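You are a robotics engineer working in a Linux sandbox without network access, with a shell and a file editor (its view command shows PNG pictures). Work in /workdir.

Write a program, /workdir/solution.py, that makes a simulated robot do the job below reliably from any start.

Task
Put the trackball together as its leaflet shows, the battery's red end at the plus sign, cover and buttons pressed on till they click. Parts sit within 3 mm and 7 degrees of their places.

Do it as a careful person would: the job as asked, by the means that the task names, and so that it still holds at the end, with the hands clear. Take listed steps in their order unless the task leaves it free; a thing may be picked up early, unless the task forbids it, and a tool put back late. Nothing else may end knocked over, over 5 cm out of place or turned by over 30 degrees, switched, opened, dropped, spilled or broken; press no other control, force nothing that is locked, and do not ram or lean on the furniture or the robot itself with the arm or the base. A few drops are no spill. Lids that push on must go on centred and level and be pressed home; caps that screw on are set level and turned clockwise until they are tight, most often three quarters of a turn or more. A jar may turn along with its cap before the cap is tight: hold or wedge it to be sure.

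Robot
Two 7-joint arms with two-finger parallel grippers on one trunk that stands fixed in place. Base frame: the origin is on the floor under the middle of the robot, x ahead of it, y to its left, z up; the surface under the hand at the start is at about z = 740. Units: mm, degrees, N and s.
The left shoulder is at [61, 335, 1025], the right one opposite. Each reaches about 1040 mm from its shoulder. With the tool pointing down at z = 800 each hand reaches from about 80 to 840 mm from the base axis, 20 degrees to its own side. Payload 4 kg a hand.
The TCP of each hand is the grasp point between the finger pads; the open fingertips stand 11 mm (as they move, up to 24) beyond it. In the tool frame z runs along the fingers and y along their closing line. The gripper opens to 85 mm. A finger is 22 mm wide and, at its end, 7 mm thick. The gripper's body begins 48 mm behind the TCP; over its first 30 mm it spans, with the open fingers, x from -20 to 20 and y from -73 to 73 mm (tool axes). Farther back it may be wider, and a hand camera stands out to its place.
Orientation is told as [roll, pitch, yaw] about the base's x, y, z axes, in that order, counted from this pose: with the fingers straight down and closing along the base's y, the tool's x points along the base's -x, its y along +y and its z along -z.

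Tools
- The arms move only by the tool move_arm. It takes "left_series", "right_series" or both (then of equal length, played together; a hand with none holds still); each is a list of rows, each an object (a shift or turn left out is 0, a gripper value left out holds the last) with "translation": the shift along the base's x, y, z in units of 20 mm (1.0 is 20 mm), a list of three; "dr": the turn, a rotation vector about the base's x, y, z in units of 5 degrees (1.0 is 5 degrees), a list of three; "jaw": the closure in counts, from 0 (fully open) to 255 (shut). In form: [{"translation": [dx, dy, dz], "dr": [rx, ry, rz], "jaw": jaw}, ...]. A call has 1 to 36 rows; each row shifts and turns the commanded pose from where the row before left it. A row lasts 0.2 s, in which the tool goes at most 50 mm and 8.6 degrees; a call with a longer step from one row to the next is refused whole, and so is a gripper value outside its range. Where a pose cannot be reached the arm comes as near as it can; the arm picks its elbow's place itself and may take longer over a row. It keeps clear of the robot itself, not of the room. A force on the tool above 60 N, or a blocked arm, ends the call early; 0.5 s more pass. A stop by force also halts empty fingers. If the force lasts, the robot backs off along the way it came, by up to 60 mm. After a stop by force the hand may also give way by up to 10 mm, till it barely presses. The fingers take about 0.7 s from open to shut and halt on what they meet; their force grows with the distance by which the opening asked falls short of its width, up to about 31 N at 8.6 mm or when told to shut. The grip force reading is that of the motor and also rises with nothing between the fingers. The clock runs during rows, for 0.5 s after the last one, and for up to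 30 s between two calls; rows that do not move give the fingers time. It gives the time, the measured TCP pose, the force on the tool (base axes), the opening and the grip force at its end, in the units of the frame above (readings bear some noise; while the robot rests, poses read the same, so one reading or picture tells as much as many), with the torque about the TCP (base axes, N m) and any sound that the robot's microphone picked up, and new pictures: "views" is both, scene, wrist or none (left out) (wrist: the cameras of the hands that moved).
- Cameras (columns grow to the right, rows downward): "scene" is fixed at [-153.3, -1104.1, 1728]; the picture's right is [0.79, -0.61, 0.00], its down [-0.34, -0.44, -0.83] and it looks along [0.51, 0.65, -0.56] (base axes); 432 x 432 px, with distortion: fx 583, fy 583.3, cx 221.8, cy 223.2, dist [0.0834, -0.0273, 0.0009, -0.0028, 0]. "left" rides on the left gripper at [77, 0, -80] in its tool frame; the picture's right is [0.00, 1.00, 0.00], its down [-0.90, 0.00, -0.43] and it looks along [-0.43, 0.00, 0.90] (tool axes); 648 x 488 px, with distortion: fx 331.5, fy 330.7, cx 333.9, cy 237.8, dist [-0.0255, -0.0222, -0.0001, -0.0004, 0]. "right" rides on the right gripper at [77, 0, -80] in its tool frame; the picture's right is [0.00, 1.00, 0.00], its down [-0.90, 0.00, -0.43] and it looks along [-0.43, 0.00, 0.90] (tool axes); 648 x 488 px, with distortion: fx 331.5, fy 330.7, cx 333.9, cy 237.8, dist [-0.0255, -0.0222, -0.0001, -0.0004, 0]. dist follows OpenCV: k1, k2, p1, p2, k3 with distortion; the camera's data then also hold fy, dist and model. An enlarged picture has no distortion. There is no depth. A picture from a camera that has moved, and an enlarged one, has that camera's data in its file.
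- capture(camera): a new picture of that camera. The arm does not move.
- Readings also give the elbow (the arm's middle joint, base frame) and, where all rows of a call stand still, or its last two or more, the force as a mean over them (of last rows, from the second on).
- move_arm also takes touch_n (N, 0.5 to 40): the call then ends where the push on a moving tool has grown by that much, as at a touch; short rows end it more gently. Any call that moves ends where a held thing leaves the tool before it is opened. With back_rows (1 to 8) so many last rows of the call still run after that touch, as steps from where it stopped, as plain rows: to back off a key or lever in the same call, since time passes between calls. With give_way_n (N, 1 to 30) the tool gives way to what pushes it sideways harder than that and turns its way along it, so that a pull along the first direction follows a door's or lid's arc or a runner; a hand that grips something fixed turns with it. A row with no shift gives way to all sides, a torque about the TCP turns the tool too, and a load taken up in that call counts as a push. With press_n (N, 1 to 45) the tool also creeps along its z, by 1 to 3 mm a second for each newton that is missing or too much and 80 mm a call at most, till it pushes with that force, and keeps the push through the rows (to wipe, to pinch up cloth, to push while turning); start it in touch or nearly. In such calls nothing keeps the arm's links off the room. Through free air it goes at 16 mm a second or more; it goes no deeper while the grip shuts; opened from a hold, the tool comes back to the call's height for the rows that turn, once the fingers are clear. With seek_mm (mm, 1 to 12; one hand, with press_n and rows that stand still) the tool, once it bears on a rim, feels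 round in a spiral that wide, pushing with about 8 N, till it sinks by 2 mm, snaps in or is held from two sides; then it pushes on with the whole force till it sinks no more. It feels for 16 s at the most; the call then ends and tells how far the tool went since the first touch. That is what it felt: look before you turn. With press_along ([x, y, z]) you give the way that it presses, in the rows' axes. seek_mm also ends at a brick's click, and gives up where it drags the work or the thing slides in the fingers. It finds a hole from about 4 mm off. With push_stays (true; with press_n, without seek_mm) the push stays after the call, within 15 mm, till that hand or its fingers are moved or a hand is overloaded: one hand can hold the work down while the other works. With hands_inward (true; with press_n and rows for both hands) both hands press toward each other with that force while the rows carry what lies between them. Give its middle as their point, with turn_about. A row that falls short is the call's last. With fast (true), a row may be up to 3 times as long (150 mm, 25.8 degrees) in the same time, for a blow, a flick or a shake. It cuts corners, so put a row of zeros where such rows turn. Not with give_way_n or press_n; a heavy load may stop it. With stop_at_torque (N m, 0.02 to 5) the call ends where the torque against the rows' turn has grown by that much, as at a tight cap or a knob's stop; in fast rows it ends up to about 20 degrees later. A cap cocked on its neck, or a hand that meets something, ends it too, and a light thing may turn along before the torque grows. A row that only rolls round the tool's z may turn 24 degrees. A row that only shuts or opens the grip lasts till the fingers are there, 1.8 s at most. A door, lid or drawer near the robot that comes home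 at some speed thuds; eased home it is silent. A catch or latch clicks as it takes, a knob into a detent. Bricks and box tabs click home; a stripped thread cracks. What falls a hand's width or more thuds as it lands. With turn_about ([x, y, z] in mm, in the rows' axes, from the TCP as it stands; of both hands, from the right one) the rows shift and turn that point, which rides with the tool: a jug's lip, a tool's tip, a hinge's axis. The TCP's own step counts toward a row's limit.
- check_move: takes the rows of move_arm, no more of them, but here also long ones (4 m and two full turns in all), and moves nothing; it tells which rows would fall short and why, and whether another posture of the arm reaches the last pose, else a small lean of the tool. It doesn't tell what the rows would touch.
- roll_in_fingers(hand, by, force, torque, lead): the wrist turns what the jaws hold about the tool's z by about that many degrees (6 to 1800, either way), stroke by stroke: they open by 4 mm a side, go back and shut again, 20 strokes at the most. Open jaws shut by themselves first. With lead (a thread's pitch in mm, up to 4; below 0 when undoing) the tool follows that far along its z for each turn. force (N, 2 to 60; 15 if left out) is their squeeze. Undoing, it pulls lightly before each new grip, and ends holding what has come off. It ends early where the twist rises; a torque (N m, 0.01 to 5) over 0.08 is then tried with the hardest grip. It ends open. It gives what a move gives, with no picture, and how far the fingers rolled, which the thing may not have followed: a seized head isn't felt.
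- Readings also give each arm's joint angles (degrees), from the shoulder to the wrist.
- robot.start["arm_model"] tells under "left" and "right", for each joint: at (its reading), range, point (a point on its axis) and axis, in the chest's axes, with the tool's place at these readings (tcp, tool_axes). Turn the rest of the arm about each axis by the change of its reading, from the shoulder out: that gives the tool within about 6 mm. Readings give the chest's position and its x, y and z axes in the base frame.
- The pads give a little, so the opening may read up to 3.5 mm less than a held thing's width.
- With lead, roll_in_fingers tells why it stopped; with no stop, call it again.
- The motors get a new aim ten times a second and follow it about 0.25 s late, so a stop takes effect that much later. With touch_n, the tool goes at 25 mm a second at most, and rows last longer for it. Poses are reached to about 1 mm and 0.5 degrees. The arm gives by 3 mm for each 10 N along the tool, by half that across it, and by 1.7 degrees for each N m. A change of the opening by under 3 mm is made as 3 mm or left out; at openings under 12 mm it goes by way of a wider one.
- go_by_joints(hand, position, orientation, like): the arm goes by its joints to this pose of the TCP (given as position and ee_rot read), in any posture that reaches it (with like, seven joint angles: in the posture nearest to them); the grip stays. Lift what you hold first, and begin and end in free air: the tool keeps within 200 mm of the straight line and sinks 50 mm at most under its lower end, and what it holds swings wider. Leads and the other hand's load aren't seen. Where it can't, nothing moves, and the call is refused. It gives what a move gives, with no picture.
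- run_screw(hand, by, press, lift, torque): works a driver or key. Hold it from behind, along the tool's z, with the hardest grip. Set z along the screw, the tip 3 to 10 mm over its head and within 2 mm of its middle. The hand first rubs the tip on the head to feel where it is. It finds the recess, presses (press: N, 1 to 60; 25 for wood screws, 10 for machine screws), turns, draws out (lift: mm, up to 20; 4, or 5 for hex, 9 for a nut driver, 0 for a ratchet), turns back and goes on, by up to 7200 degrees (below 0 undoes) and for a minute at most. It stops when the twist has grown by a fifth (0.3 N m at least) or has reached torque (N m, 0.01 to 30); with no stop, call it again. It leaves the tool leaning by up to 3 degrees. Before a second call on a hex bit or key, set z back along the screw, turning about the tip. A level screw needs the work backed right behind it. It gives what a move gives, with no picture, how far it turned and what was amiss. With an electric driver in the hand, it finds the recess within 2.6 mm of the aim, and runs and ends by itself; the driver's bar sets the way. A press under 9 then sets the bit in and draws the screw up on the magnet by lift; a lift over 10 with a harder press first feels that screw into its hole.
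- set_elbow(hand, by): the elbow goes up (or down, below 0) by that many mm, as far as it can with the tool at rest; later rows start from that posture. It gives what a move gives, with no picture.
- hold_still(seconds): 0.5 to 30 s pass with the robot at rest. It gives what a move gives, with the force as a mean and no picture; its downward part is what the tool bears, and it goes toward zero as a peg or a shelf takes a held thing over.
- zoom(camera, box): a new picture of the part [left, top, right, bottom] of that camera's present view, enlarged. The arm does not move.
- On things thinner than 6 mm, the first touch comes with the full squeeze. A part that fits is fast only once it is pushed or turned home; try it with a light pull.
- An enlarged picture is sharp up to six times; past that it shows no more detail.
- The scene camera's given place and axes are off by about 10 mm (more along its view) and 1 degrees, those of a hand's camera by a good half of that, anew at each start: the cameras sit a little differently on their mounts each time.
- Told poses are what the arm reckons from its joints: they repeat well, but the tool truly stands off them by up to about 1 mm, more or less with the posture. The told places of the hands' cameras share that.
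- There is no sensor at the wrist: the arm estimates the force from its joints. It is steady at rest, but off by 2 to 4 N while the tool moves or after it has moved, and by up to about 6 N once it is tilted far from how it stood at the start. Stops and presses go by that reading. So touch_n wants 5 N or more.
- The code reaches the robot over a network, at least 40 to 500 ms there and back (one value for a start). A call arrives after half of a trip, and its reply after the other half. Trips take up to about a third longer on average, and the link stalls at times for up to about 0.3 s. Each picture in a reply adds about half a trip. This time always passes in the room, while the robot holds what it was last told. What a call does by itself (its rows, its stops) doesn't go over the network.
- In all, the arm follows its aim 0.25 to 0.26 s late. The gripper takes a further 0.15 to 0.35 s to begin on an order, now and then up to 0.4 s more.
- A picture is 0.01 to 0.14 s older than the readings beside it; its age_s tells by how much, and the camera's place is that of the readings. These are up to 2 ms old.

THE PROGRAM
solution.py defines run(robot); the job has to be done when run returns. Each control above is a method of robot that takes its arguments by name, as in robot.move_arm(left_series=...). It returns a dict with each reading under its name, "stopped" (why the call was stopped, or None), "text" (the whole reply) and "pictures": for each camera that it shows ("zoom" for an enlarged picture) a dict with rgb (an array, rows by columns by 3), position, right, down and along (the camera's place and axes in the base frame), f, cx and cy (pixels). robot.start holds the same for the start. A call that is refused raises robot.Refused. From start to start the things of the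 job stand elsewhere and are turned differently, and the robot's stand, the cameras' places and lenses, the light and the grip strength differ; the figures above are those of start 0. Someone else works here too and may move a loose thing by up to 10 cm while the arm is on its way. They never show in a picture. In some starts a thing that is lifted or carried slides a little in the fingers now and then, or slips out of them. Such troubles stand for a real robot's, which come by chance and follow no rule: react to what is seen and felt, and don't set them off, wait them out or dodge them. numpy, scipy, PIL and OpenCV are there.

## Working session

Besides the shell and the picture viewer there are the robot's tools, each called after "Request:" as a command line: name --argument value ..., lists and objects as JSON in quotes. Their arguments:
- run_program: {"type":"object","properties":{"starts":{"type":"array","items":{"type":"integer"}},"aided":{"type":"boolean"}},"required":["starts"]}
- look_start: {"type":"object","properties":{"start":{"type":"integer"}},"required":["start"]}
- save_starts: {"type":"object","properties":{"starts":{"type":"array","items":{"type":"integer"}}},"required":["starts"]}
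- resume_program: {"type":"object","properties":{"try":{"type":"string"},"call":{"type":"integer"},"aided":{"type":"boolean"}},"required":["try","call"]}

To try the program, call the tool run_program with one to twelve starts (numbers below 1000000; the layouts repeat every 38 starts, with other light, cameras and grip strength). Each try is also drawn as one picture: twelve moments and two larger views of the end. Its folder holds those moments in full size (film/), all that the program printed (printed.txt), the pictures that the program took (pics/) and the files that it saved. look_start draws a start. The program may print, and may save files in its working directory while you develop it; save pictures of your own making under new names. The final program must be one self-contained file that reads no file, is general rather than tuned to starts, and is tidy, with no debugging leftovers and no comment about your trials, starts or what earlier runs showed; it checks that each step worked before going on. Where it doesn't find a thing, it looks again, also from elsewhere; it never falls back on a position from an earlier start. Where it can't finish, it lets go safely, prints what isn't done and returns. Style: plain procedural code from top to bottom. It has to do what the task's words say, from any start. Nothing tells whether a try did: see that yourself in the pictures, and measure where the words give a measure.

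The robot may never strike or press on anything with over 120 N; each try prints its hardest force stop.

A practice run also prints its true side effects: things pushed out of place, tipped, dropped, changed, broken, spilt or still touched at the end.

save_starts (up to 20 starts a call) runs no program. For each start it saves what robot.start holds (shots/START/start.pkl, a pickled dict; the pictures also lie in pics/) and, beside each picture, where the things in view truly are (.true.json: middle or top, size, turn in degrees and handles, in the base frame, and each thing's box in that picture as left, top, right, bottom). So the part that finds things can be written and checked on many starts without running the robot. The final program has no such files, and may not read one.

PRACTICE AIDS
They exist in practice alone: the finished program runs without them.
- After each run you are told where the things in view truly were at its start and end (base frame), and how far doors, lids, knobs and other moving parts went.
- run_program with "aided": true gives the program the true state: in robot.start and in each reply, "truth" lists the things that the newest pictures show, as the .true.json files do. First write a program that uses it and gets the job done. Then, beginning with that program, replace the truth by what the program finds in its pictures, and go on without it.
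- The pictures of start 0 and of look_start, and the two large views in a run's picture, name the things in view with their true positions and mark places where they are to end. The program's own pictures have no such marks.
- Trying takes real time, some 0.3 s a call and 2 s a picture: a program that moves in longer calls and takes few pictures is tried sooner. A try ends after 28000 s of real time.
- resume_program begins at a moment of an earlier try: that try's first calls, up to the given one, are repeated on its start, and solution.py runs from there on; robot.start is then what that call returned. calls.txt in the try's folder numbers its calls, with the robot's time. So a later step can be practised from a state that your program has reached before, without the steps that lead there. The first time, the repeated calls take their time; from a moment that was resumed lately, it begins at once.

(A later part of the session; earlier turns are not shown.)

View /workdir/runs/011_start2/film.png

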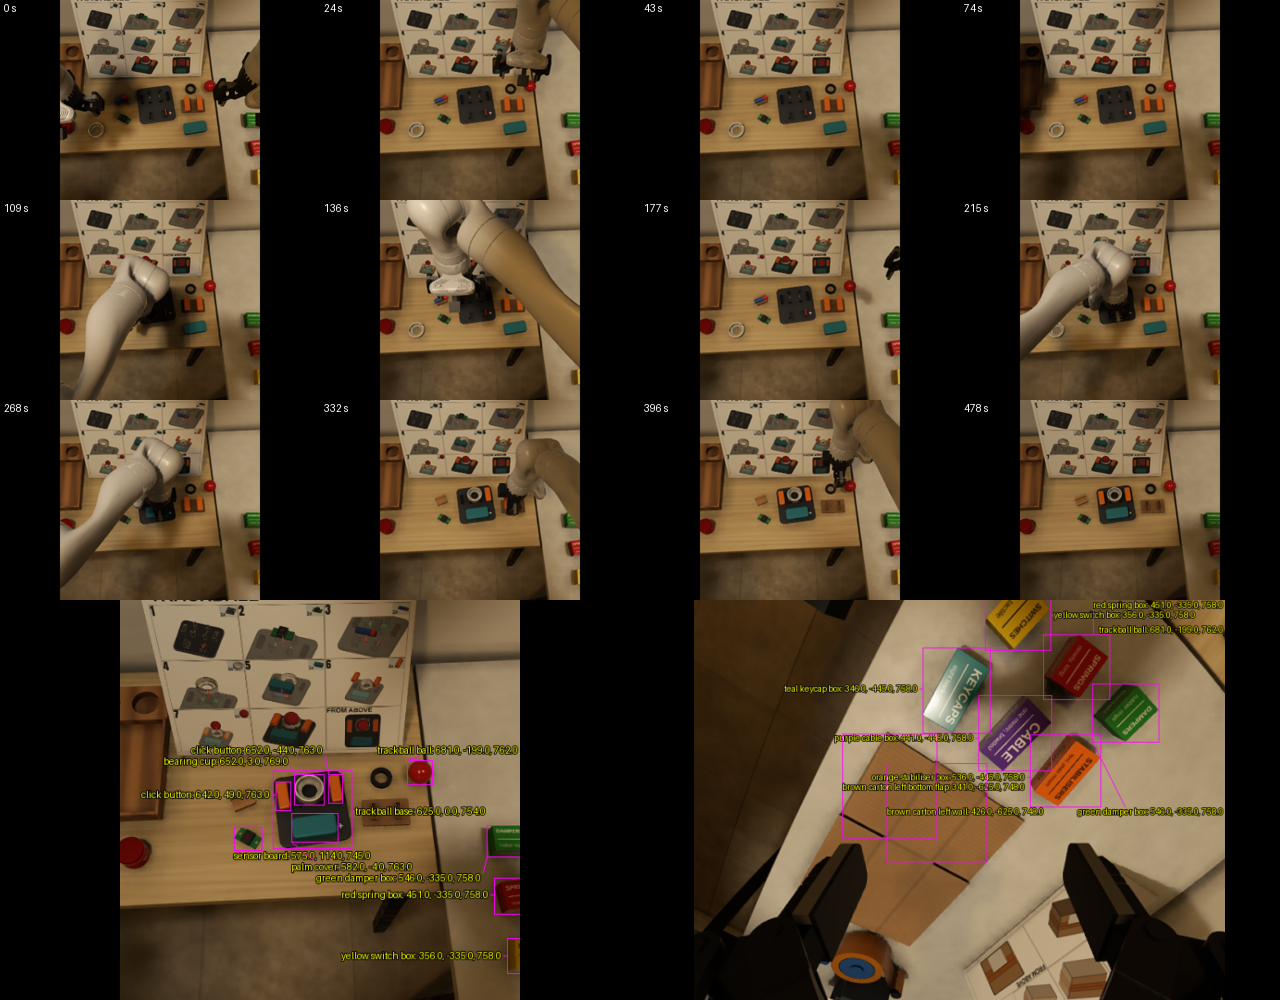

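```bash
cd /workdir/dev && wc -l *.py && cat a_geom.py b_shapes.py
```

```text
   148 a_geom.py
   117 b_shapes.py
   154 c_see.py
   155 d_move.py
    59 dbg.py
    20 e1.py
    20 e2.py
    30 e3.py
    41 e4.py
    31 e5.py
   212 e_find.py
   157 f_plan.py
   281 g_job.py
    36 lib0.py
    24 m2.py
     9 m3.py
    47 m4.py
    67 meas1.py
     6 mk.py
    15 mos.py
    27 ortho.py
    40 pts.py
    22 t1.py
     8 t2.py
    15 t3.py
    11 t4.py
    30 t5.py
    24 t6.py
    12 t7.py
    11 t8.py
    35 t9.py
    16 tab.py
    22 z_notes.py
  1902 total
import functools
import math

import cv2
import numpy as np
from scipy.spatial import ConvexHull
from scipy.spatial.transform import Rotation

# ---------------------------------------------------------------------------
# Poses are 4 x 4 matrices, in mm and degrees.
# ---------------------------------------------------------------------------


def shift(x=0.0, y=0.0, z=0.0):
    pose = np.eye(4)
    pose[:3, 3] = x, y, z
    return pose


def turn(x=0.0, y=0.0, z=0.0):
    """A pose that only turns, by this rotation vector."""
    pose = np.eye(4)
    pose[:3, :3] = Rotation.from_rotvec([x, y, z], degrees=True).as_matrix()
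    return pose


def nudge(pose, step):
    """Shifts a pose by step[:3] and turns it about its own origin by step[3:], in its parent's axes."""
    out = turn(*step[3:]) @ pose
    out[:3, 3] = pose[:3, 3] + step[:3]
    return out


def inverse(pose):
    return np.linalg.inv(pose)


def apply(pose, points):
    return np.asarray(points, float) @ pose[:3, :3].T + pose[:3, 3]


def step_between(start, end):
    """The step for which nudge(start, step) is end."""
    spin = Rotation.from_matrix(end[:3, :3] @ start[:3, :3].T).as_rotvec(degrees=True)
    return np.r_[end[:3, 3] - start[:3, 3], spin]


def heading(pose):
    return math.degrees(math.atan2(pose[1, 0], pose[0, 0]))


def norm(vector):
    return float(np.linalg.norm(vector))


def unit(vectors):
    return vectors / (np.linalg.norm(vectors, axis=-1, keepdims=True) + 1e-12)


# ---------------------------------------------------------------------------
# Shapes: convex solids, and points along their edges to look for in pictures.
# ---------------------------------------------------------------------------


def rounded(length, width, radius=0.0, x=0.0, y=0.0, steps=6):
    """The corners of a rectangle with rounded corners."""
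    corners = []
    for quarter, (sx, sy) in enumerate([(1, 1), (-1, 1), (-1, -1), (1, -1)]):
        for angle in np.radians(90 * quarter + np.linspace(0, 90, steps + 1 if radius else 1)):
            corners.append([x + sx * (length / 2 - radius) + radius * math.cos(angle),
                            y + sy * (width / 2 - radius) + radius * math.sin(angle)])
    return np.array(corners)


def circle(radius, x=0.0, y=0.0, steps=36):
    angles = np.arange(steps) * 2 * math.pi / steps
    return np.c_[x + radius * np.cos(angles), y + radius * np.sin(angles)]


def layers(*outlines):
    """Stacks (outline, height) pairs into a cloud of corners."""
    return np.vstack([np.c_[outline, np.full(len(outline), z)] for outline, z in outlines])


def box(x0, x1, y0, y1, z0, z1):
    return np.array([[x, y, z] for x in (x0, x1) for y in (y0, y1) for z in (z0, z1)], float)


def edge_points(a, b, face1, face2, spacing):
    count = max(1, round(norm(b - a) / spacing))
    return [np.r_[a + (b - a) * (k + 0.5) / count, unit(b - a), face1, face2] for k in range(count)]


def solid(corners, tone=None, spacing=2.0):
    """The convex hull of the corners. With a tone, its outline is looked for in pictures."""
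    hull = ConvexHull(corners)
    edges = []
    for face, neighbours in enumerate(hull.neighbors if tone else []):
        for k, other in enumerate(neighbours):
            normal, other_normal = hull.equations[face, :3], hull.equations[other, :3]
            if other > face and normal @ other_normal < 0.99999:
                a, b = corners[np.delete(hull.simplices[face], k)]
                edges += edge_points(a, b, normal, other_normal, spacing)
    return {"corners": corners[hull.vertices], "planes": np.unique(hull.equations.round(5), axis=0),
            "edges": np.reshape(edges, (-1, 12)), "tone": tone}


def marking(outline, z, tone, spacing=1.5, hole=False):
    """The border of a flat patch that faces up, or of a hole in one; the outline runs anticlockwise."""
    corners = layers((outline, z))
    up = np.array([0.0, 0.0, 1.0])
    edges = []
    for a, b in zip(corners, np.roll(corners, -1, axis=0)):
        outward = unit(np.cross(b - a, up)) * (-1 if hole else 1)
        edges += edge_points(a, b, up, unit(0.01 * outward - up), spacing)
    return {"edges": np.array(edges), "tone": tone}


def placed(pieces, pose):
    """The pieces of a shape, carried to a pose."""
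    out, back = [], inverse(pose)
    for piece in pieces:
        edges = (piece["edges"].reshape(-1, 3) @ pose[:3, :3].T).reshape(-1, 12)
        edges[:, :3] += pose[:3, 3]
        out.append({"edges": edges, "tone": piece["tone"]})
        if "planes" in piece:
            out[-1].update(corners=apply(pose, piece["corners"]), planes=piece["planes"] @ back)
    return out


def solids_of(pieces):
    return [piece for piece in pieces if "planes" in piece]


def rays_hit(pieces, starts, ends, margin=0.0):
    """Which of the segments pass through one of the solids, grown by the margin."""
    starts, ends = np.broadcast_arrays(starts, ends)
    hit = np.zeros(len(starts), bool)
    for piece in solids_of(pieces):
        normals, offsets = piece["planes"][:, :3], piece["planes"][:, 3] - margin
        a, b = starts @ normals.T + offsets, ends @ normals.T + offsets
        crossing = a / np.where(abs(a - b) < 1e-9, 1e-9, a - b)
        enter = np.where(a > 0, np.where(b > 0, 2.0, crossing), 0.0).max(axis=1, initial=0.0)
        leave = np.where((a <= 0) & (b > 0), crossing, 1.0).min(axis=1, initial=1.0)
        hit |= enter < leave
    return hit


# ---------------------------------------------------------------------------
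# The trackball's parts and the gripper. A part's frame lies in the middle of
# its underside, x along its length; that of battery and ball lies in their centre.
# ---------------------------------------------------------------------------

TABLE = 740.0
BAY, WELL = -43.0, 26.15  # where the battery bay and the ball's well lie along the base's y


def base_shape():
    a, b = 4.65, 1.12
    cross = np.array([[a, -b], [a, b], [b, b], [b, a], [-b, a], [-b, b], [-a, b], [-a, -b], [-b, -b], [-b, -a], [b, -a], [b, -b]])
    plate = rounded(128, 136, 15)
    pieces = [solid(layers((plate, 1.2), (plate, 7), (rounded(126, 134, 14), 8)), "dark", 4.0),
              marking(cross + [46.4, -42.4], 8, "light", 1.3), marking(rounded(4.5, 24.9, 0, 30.5, BAY), 25, "red", 2.5)]
    for side in (1, -1):
        pin, point = circle(2, 17.05 * side, WELL, 10), circle(0.75, 17.05 * side, WELL, 10)
        pieces += [solid(layers((pin, 8), (pin, 13.6), (point, 15.8)), "light", 2.5),
                   solid(box(26 * side, 33 * side, BAY - 12.5, BAY + 12.5, 8, 24.9)),
                   solid(box(42.5 * side, 53.5 * side, 6.3, 38.3, 8, 18))]
        pieces += [solid(box(18 * side, 22 * side, BAY + 8 * k, BAY + 12 * k, 8, 15)) for k in (1, -1)]
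    for angle in (45, 135, 225, 315):
        pieces += [solid(apply(shift(y=WELL) @ turn(z=angle), box(inner, 31, -4, 4, 8, top)))
                   for inner, top in ((20, 19), (26.5, 29))]
    return pieces


def sensor_shape():
    return [solid(box(-22, 22, -12, 12, 0.3, 1.8), "green"), solid(box(-9, 9, -12, 12, 1.8, 10), "dark"),
            marking(circle(3, steps=12), 10, "red"),
            *[marking(circle(2.75, x, 0, 12), 1.8, "green", hole=True) for x in (17, -17)]]


def battery_shape():
    return [solid(layers((circle(7, steps=32), start), (circle(7, steps=32), end))[:, [2, 0, 1]], tone)
            for start, end, tone in ((-25, 11, "blue"), (11, 23.3, "red"))]


def cup_shape():
    outside = circle(26, steps=48)
    faces = [[marking(outside, 0, "white", 4.0), marking(circle(inner), 0, tone, 4.0, hole=True)]
             for inner, tone in ((23.2, "light"), (14, "white"))]
    return [solid(layers((outside, 0), (outside, 15.8)))] + placed(faces[0], shift(z=15.8)) + placed(faces[1], turn(x=180))


def cover_shape():
    rim = rounded(78, 38, 8)
    return [solid(layers((rim, 19), (rim, 22), (rounded(74, 34, 6), 24)), "green", 2.5),
            solid(box(-36.5, 36.5, -16.75, 16.75, 0, 19), "green", 2.5)]


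def button_shape():
    rim, face = rounded(52, 20, 5), rounded(49, 17, 3.5)
    return [solid(layers((face, 9), (rim, 10.5), (rim, 20.5), (face, 22)), "orange"),
            solid(box(-13, 13, -2, 2, 0, 9), "dark")]


def ball_shape():
    """The ball's red part: its very rim mirrors the table."""
    k = np.arange(400) + 0.5
    height, around = 1 - 2 * k / len(k), k * math.pi * (3 - math.sqrt(5))
    across = np.sqrt(1 - height ** 2)
    return [solid(21.2 * np.c_[across * np.cos(around), across * np.sin(around), height], "red", 6.0)]


def leaflet_shape():
    """The leaflet and its prop, with room to spare at the sides; its frame lies in the middle of its foot."""
    return [solid(np.vstack([box(0, 193, -240, 240, -1, 0), box(153, 160, -240, 240, 264, 265)]))]


SHAPES = {"base": base_shape(), "sensor": sensor_shape(), "battery": battery_shape(), "cup": cup_shape(),
          "cover": cover_shape(), "button": button_shape(), "ball": ball_shape(), "leaflet": leaflet_shape()}
CRADLE = [solid(box(-20, 20, -16, 16, -11, -3.6))]  # what a raised battery lies in, in the battery's frame

# Where each kind of part belongs in the base's frame, and in how many turns about its own z it is the same.
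SEATS = {"sensor": [shift(0, WELL, 8)], "battery": [shift(0, BAY, 15)], "cup": [shift(0, WELL, 19)],
         "cover": [shift(0, BAY, 8)], "button": [shift(x, 22.3, 9) @ turn(z=90) for x in (48, -48)],
         "ball": [shift(0, WELL, 39)]}
SYMMETRY = {"sensor": 2, "battery": 1, "cup": 24, "cover": 2, "button": 2, "ball": 24}


def fingertip(width):
    """How far the fingertips stand beyond the TCP at this opening."""
    return math.sqrt(57.5 ** 2 - (width / 2 - 5.7) ** 2) - 33


@functools.lru_cache(maxsize=None)
def visible_pads(width):
    """The finger pads as the camera sees them, and the links that hide their rear ends."""
    tip, inner = fingertip(width), width / 2
    outline = rounded(21.6, 75, 4.5, 0, tip - 37.2, 3)
    outline[:, 1] = np.maximum(outline[:, 1], tip - 37.2)
    pad = layers((outline, inner + 0.1), (outline, inner + 6.8))[:, [0, 2, 1]]
    links = [solid(box(-8, 8, inner + 7, inner + 14, tip - 60, tip - 8) * [1, side, 1]) for side in (1, -1)]
    return [solid(pad * [1, side, 1], "dark") for side in (1, -1)], links + [solid(box(-20, 20, -70, 70, -90, tip - 38))]


@functools.lru_cache(maxsize=None)
def finger_shape(width):
    """Pads, their links and the palm, in the tool's frame."""
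    tip, inner = fingertip(width), width / 2
    knuckle = box(-14, 14, inner + 2, inner + 32, tip - 48, tip - 38)
    crank = 0.68 - 0.8 * width / 85
    span, level = 37.6 + 31.7 * math.cos(crank), 31.7 * math.sin(crank) - 83.5
    finger = [(box(-11, 11, inner, inner + 7.5, tip - 37.5, tip), 2.0),
              (np.vstack([box(-7.5, 7.5, inner + 6, inner + 13.5, tip - 20, tip - 6.5), knuckle]), 3.0),
              (np.vstack([knuckle, box(-14, 14, 0, span, level - 8, level + 6), box(-20, 20, 0, 36, -78, -48)]), 8.0)]
    return [solid(corners * [1, side, 1], "dark", spacing) for corners, spacing in finger for side in (1, -1)]


@functools.lru_cache(maxsize=None)
def hand_shape(width):
    """The fingers, with the gripper's body, its camera and the wrist."""
    body = [box(-54, 40, -45, 45, -130, -78), box(66, 100, -22, 22, -125, -81), box(-47, 84, -47, 47, -330, -125)]
    return finger_shape(width) + [solid(corners, "dark", 15.0) for corners in body]
```

```bash
cd /workdir/dev && cat c_see.py d_move.py
```

```text
# ---------------------------------------------------------------------------
# Pictures, and fitting shapes to the edges in them
# ---------------------------------------------------------------------------

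CAMERA_ON_TOOL = shift(77, 0, -80) @ turn(y=-25.5) @ turn(z=90)

# For each tone: two ways to weigh log red, green and blue, of which one falls by about 1 or more
# on the way out of a thing of that colour.
TONES = {"dark": [[-2.4, -2.4, 0.8]] * 2, "light": [[1.2, 1.2, 1.6]] * 2, "white": [[-8, 0, 10], [0, 0, 2]],
         "red": [[4, -4, 0]] * 2, "orange": [[5, -2.5, -2.5], [5, -5, 0]], "green": [[-6.7, 6.7, 0]] * 2,
         "blue": [[-3.3, 0, 3.3]] * 2}
STILL_COLOURED = {"red": 4.0, "orange": 5.3, "green": 1.5, "blue": 0.4}  # above this level the colour has not ended


def make_view(picture, hand, width):
    """A hand camera's picture, with the told poses of camera and tool and the opening of the fingers."""
    camera = np.eye(4)
    axes = np.array([picture["right"], picture["down"], picture["along"]], float).T
    camera[:3, :3] = Rotation.from_matrix(axes).as_matrix()
    camera[:3, 3] = picture["position"]
    return {"hand": hand, "rgb": np.ascontiguousarray(picture["rgb"]), "width": width,
            "tool": camera @ inverse(CAMERA_ON_TOOL),
            "focal": np.array([picture["f"], picture.get("fy", picture["f"])], float),
            "centre": np.array([picture["cx"], picture["cy"]], float),
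            "dist": np.array(picture.get("dist", np.zeros(5)), float)}


def camera_pose(view, mounts):
    return view["tool"] @ nudge(CAMERA_ON_TOOL, mounts[view["hand"]])


def project(view, points):
    """Pixels of points that are given in the camera's frame."""
    flat = np.clip(points[..., :2] / np.maximum(points[..., 2:], 1.0), -1.4, 1.4)
    x, y = flat[..., 0], flat[..., 1]
    k1, k2, p1, p2, k3 = view["dist"]
    r2 = x * x + y * y
    gain = 1 + r2 * (k1 + r2 * (k2 + r2 * k3))
    bent = np.stack([x * gain + 2 * p1 * x * y + p2 * (r2 + 2 * x * x),
                     y * gain + 2 * p2 * x * y + p1 * (r2 + 2 * y * y)], axis=-1)
    return bent * view["focal"] + view["centre"]


def in_picture(view, pixels, border=2.0):
    height, width = view["rgb"].shape[:2]
    return ((pixels >= border) & (pixels <= [width - 1 - border, height - 1 - border])).all(axis=-1)


def sample(image, pixels):
    """The image's values at a two-dimensional array of pixels."""
    pixels = pixels.astype(np.float32)
    return cv2.remap(image, pixels[..., 0], pixels[..., 1], cv2.INTER_LINEAR, borderMode=cv2.BORDER_REPLICATE)


def outline_in_view(view, camera, pieces, pose, blockers):
    """The points of a thing's outline that a view shows: place, pixel, outward normal, px per mm and tone."""
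    eye = apply(inverse(pose), camera[:3, 3])
    to_camera = inverse(camera) @ pose
    edges, tones, on_solid = [np.zeros((0, 12))], [], []
    for piece in pieces:
        towards = eye - piece["edges"][:, :3]
        facing = [(piece["edges"][:, k:k + 3] * towards).sum(axis=1) > 0 for k in (6, 9)]
        edges.append(piece["edges"][facing[0] != facing[1] if "planes" in piece else facing[0]])
        tones += [piece["tone"]] * len(edges[-1])
        on_solid += ["planes" in piece] * len(edges[-1])
    edges, tones, on_solid = np.vstack(edges), np.array(tones, str), np.array(on_solid, bool)
    points, towards = edges[:, :3], unit(eye - edges[:, :3])
    outward = unit(np.cross(edges[:, 3:6], towards))
    outward *= np.sign((outward * (edges[:, 6:9] + edges[:, 9:12])).sum(axis=1))[:, None]
    local = apply(to_camera, points)
    pixels = project(view, local)
    along = project(view, apply(to_camera, points + 0.1 * edges[:, 3:6])) - pixels
    normals = unit(np.c_[along[:, 1], -along[:, 0]])
    normals *= np.sign(((project(view, apply(to_camera, points + outward)) - pixels) * normals).sum(axis=1))[:, None]
    scale = view["focal"][0] / np.maximum(local[:, 2], 1.0)
    keep = in_picture(view, pixels, 4.0) & (local[:, 2] > 30) & (np.linalg.norm(along, axis=1) > 0.03 * scale)
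    beside = points + 0.5 * outward
    for piece in solids_of(pieces):
        same = (on_solid & (tones == piece["tone"]))[keep, None]
        keep[keep] = ~rays_hit([piece], (beside + towards * 0.6)[keep] - 80 * same * towards[keep], eye, -0.1)
    keep[keep] = ~rays_hit(blockers, apply(pose, points + 2.0 * towards)[keep], camera[:3, 3], 0.7)
    return {"points": points[keep], "pixels": pixels[keep], "normals": normals[keep], "scale": scale[keep],
            "tones": tones[keep]}


def find_edges(view, outline, reach):
    """Looks along each outline normal, up to reach mm, for the step in its tone. Gives offsets (px) and weights."""
    count = len(outline["pixels"])
    if not count:
        return np.zeros(0), np.zeros(0)
    if "smooth" not in view:
        view["smooth"] = cv2.GaussianBlur(view["rgb"].astype(np.float32), (0, 0), 0.7)
    half = 12
    spacing = np.maximum(reach * outline["scale"] / half, 0.45)
    along = np.arange(-half - 4, half + 5) * spacing[:, None]
    normals = outline["normals"]
    line = outline["pixels"][:, None] + along[..., None] * normals[:, None]
    tangent = (np.c_[-normals[:, 1], normals[:, 0]] * np.clip(0.3 * outline["scale"], 0.5, 2.0)[:, None])[:, None]
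    colours = np.mean([sample(view["smooth"], line + k * tangent) for k in (-2, -1, 0, 1, 2)], axis=0)
    level = np.einsum("nkc,nwc->nkw", np.log(colours + 8.0), np.array([TONES[tone] for tone in outline["tones"]]))
    before, beyond = (level[:, :-8] + level[:, 1:-7] + level[:, 2:-6]) / 3, (level[:, 6:-2] + level[:, 7:-1] + level[:, 8:]) / 3
    ended = level[:, 8:, :1] < np.array([STILL_COLOURED.get(tone, np.inf) for tone in outline["tones"]])[:, None, None]
    drop = (before - beyond) * ended
    merit = (np.minimum(drop, 4) + 0.8 * (level[:, 3:-5] - level[:, 5:-3]) * ended).max(axis=2)
    distance = abs(along[:, 4:-4]) / np.maximum(reach * outline["scale"], 2.0)[:, None]
    best = np.argmax(np.where(distance <= 1, merit * (1 - 0.3 * distance ** 2), -9), axis=1)
    rows = np.arange(count)
    # The edge lies where the colour is half way between those of its two sides.
    window = colours[rows[:, None], best[:, None] + np.arange(9)]
    inside, outside = window[:, :2].mean(axis=1), window[:, -2:].mean(axis=1)
    contrast = inside - outside
    share = ((window - outside[:, None]) * contrast[:, None]).sum(axis=2) / ((contrast ** 2).sum(axis=1) + 1e-6)[:, None]
    offsets = (best - half + np.clip(share, 0, 1).sum(axis=1) - 4.5) * spacing
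    return offsets, np.clip(drop[rows, best].max(axis=1) - 0.6, 0, 1)


def fit(terms, start, sigma, reaches):
    """Finds the parameters that lay outlines onto the edges in pictures.

    A term is (view, pieces, poses, blockers), where poses(parameters) gives the camera's and the thing's pose.
    Gives the parameters, their covariance, and for each term the number of outline points in view and of those
    that lie on an edge.
    """
    start, sigma = np.array(start, float), np.array(sigma, float)
    params, counts, stiffness = start.copy(), [], np.eye(len(start))
    for reach in reaches:
        slopes, misses, weights, sizes, scales = [], [], [], [], []
        for view, pieces, poses, blockers in terms:
            camera, pose = poses(params)
            outline = outline_in_view(view, camera, pieces, pose, blockers)
            offsets, found = find_edges(view, outline, reach)
            columns = []
            for delta in np.eye(len(params)) * 0.01:
                camera, pose = poses(params + delta)
                moved = project(view, apply(inverse(camera) @ pose, outline["points"])) - outline["pixels"]
                columns.append((moved * outline["normals"]).sum(axis=1) / outline["scale"] / 0.01)
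            slopes.append(np.array(columns).T * sigma)
            misses.append(offsets / outline["scale"])
            weights.append(found)
            scales.append(outline["scale"])
            sizes.append(len(found))
        slopes, misses, weights, scales = np.vstack(slopes), *map(np.concatenate, (misses, weights, scales))
        noise = np.maximum(0.15 + 0.35 / scales, 0.2 * reach)
        step = np.zeros(len(params))
        for slack in (4.0, 2.5, 1.5, 1.0, 1.0):
            trust = weights / (1 + ((misses - slopes @ step) / (slack * noise)) ** 2) ** 2 / (2 * noise) ** 2
            stiffness = slopes.T @ (slopes * trust[:, None]) + np.eye(len(params))
            step = np.linalg.solve(stiffness, slopes.T @ (trust * misses) - (params - start) / sigma)
        params = params + step * sigma
        on_edge = (weights > 0.2) & (abs(misses - slopes @ step) < 2 * noise)
        counts = [(len(part), int(part.sum())) for part in np.split(on_edge, np.cumsum(sizes)[:-1])]
    return params, np.linalg.inv(stiffness) * np.outer(sigma, sigma), np.array(counts)


# ---------------------------------------------------------------------------
# Moving the arms
# ---------------------------------------------------------------------------

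SIDE = {"left": 1, "right": -1}
DOWN = turn(y=180)


def tool_at(x, y, z, yaw=0.0, pitch=0.0, roll=0.0):
    return shift(x, y, z) @ turn(z=yaw) @ turn(y=pitch) @ turn(x=roll) @ DOWN


def angles_of(tool):
    """Yaw, pitch and roll of a tool pose."""
    return Rotation.from_matrix((tool @ DOWN)[:3, :3]).as_euler("ZYX", degrees=True)


def raised(pose, by):
    return shift(z=by) @ pose


def wrapped(angle):
    return (angle + 180) % 360 - 180


def postures(hand, tools):
    """Joint angles for a stack of tool poses with the elbow up, and the wrist's distance from the shoulder."""
    side = SIDE[hand]
    span = tools[:, :3, 3] - 309.5 * tools[:, :3, 2] - [60, 330 * side, 1025]
    stretch = np.linalg.norm(span, axis=1, keepdims=True)
    line = span / stretch
    forward = np.minimum((421 ** 2 - 314.5 ** 2 + stretch ** 2) / (2 * stretch), 420.9)
    elbow = forward * line + np.sqrt(421 ** 2 - forward ** 2) * unit([0, 0, 1] - line * line[:, 2:])
    upper, lower, pointing = unit(elbow), unit(span - elbow), tools[:, :3, 2]
    elbow_axis, wrist_axis = unit(np.cross([0, 0, 1], line)), unit(np.cross(lower, pointing))

    def angle(a, b, axis):
        return np.degrees(np.arctan2((np.cross(a, b) * axis).sum(axis=1), (a * b).sum(axis=1)))

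    joints = np.c_[-side * np.degrees(np.arctan2(line[:, 1], line[:, 0])), np.degrees(np.arccos(upper[:, 2])),
                   np.zeros(len(tools)), angle(upper, lower, elbow_axis), side * angle(elbow_axis, wrist_axis, lower),
                   angle(lower, pointing, wrist_axis), side * angle(wrist_axis, -tools[:, :3, 1], pointing)]
    return joints, stretch[:, 0]


def strain(hand, tools):
    """How near each tool pose is to the arm's limits: 0 is at ease, over 1 is out of reach."""
    joints, stretch = postures(hand, np.asarray(tools))
    return np.max([np.zeros(len(joints)), (stretch - 700) / 30, (abs(joints[:, 6]) - 150) / 20,
                   (joints[:, 5] - 100) / 13, (30 - joints[:, 5]) / 16, (joints[:, 3] - 125) / 15,
                   (abs(joints[:, 4]) - 120) / 40], axis=0)


def path_between(start, end, laps=0, stride=40.0):
    """Tool poses on the straight way between two, with this many extra turns about the upright."""
    first, last = np.r_[start[:3, 3], angles_of(start)], np.r_[end[:3, 3], angles_of(end)]
    change = last - first
    change[3] = wrapped(change[3]) + 360 * laps
    count = max(1, math.ceil(max(norm(change[:3]) / stride, abs(change[3:]).sum() / 8.0)))
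    return [tool_at(*(first + change * (k + 1) / count)) for k in range(count)]


def way_round(hand, start, end, last_joint, stride=40.0):
    """The path between two tool poses on which the last joint stays in its range."""
    options = []
    for laps in (0, 1, -1):
        path = path_between(start, end, laps, stride)
        roll = np.unwrap(np.r_[last_joint, postures(hand, np.array(path))[0][:, 6]], period=360)
        options.append((max(abs(roll[-1]) - 176, 0), len(path), laps, path))
    return min(options, key=lambda option: option[:3])[3]


def drawn_in(hand, tool):
    """The pose, drawn toward the shoulder as far as it lies out of reach."""
    span = tool[:3, 3] - 309.5 * tool[:3, 2] - [60, 330 * SIDE[hand], 1025]
    excess = max(0.0, norm(span[:2]) - math.sqrt(max(730 ** 2 - span[2] ** 2, 0)))
    return shift(*(-unit(span[:2]) * excess)) @ tool


def command(job, name, **arguments):
    """Calls one of the robot's controls and keeps its readings."""
    reply = getattr(job["robot"], name)(**arguments)
    job["readings"].update({key: value for key, value in reply.items() if key != "pictures"})
    note_reply(job, name, arguments, reply)
    return reply


def read_tool(job, hand):
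    roll, pitch, yaw = job["readings"][hand + "_ee_rot"]
    return tool_at(*job["readings"][hand + "_position"], yaw, pitch, roll)


def tool_pose(job, hand):
    """Where the tool is, in the frame in which its camera's last picture was told."""
    return nudge(read_tool(job, hand), job["offsets"][hand])


def opening(job, hand):
    return float(job["readings"][hand + "_grip_width"])


def jaw_counts(width):
    return int(round(np.interp(width, [0, 8.8, 18.4, 31.2, 45.1, 58.3, 72.5, 85.2], [255, 230, 200, 160, 120, 80, 40, 0])))


def follow(job, hand, path, width=None, **options):
    """Takes the tool through a list of poses. Gives the last reply; its "stopped" tells of an early end."""
    rows = []
    for start, end in zip([tool_pose(job, hand)] + path, path):
        step = step_between(start, end)
        rows.append({"translation": (step[:3] / 20).tolist(), "dr": (step[3:] / 5).tolist()})
        if width is not None:
            rows[-1]["jaw"] = jaw_counts(width)
    for first in range(0, len(rows), 36):
        reply = command(job, "move_arm", **{hand + "_series": rows[first:first + 36]}, **options)
        if reply["stopped"]:
            break
    return reply


def move_to(job, hand, tool, stride=25.0, width=None, **options):
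    return follow(job, hand, path_between(tool_pose(job, hand), tool, 0, stride), width, **options)


def set_fingers(job, hand, width):
    return command(job, "move_arm", **{hand + "_series": [{"jaw": jaw_counts(width)}, {}]})


def look(job, hand, target=None, radius=60.0):
    """A picture from a hand's camera: all of its view, or enlarged around a point."""
    if target is None:
        picture = command(job, "capture", camera=hand)["pictures"][hand]
    else:
        whole = make_view(job["robot"].start["pictures"][hand], hand, 0.0)
        whole["tool"] = tool_pose(job, hand)
        local = apply(inverse(camera_pose(whole, job["mounts"])), target)
        size = np.array(whole["rgb"].shape[1::-1], float)
        half = size * np.clip(radius * whole["focal"][0] / max(local[2], 50) / size[1], 0.1, 0.5)
        middle = np.clip(project(whole, local), half, size - half)
        window = [int(edge) for edge in np.r_[middle - half, middle + half]]
        picture = command(job, "zoom", camera=hand, box=window)["pictures"]["zoom"]
    view = make_view(picture, hand, opening(job, hand))
    view["tool"][:3, 3] -= job["biases"][hand]
    job["offsets"][hand] = step_between(read_tool(job, hand), view["tool"])
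    note_view(job, view)
    return view


def aimed_at(target, distance, yaw, pitch):
    """The tool pose from which the camera looks straight at a point."""
    tool = tool_at(0, 0, 0, yaw, pitch)
    camera = tool @ CAMERA_ON_TOOL
    return shift(*(target - distance * camera[:3, 2] - camera[:3, 3])) @ tool
```

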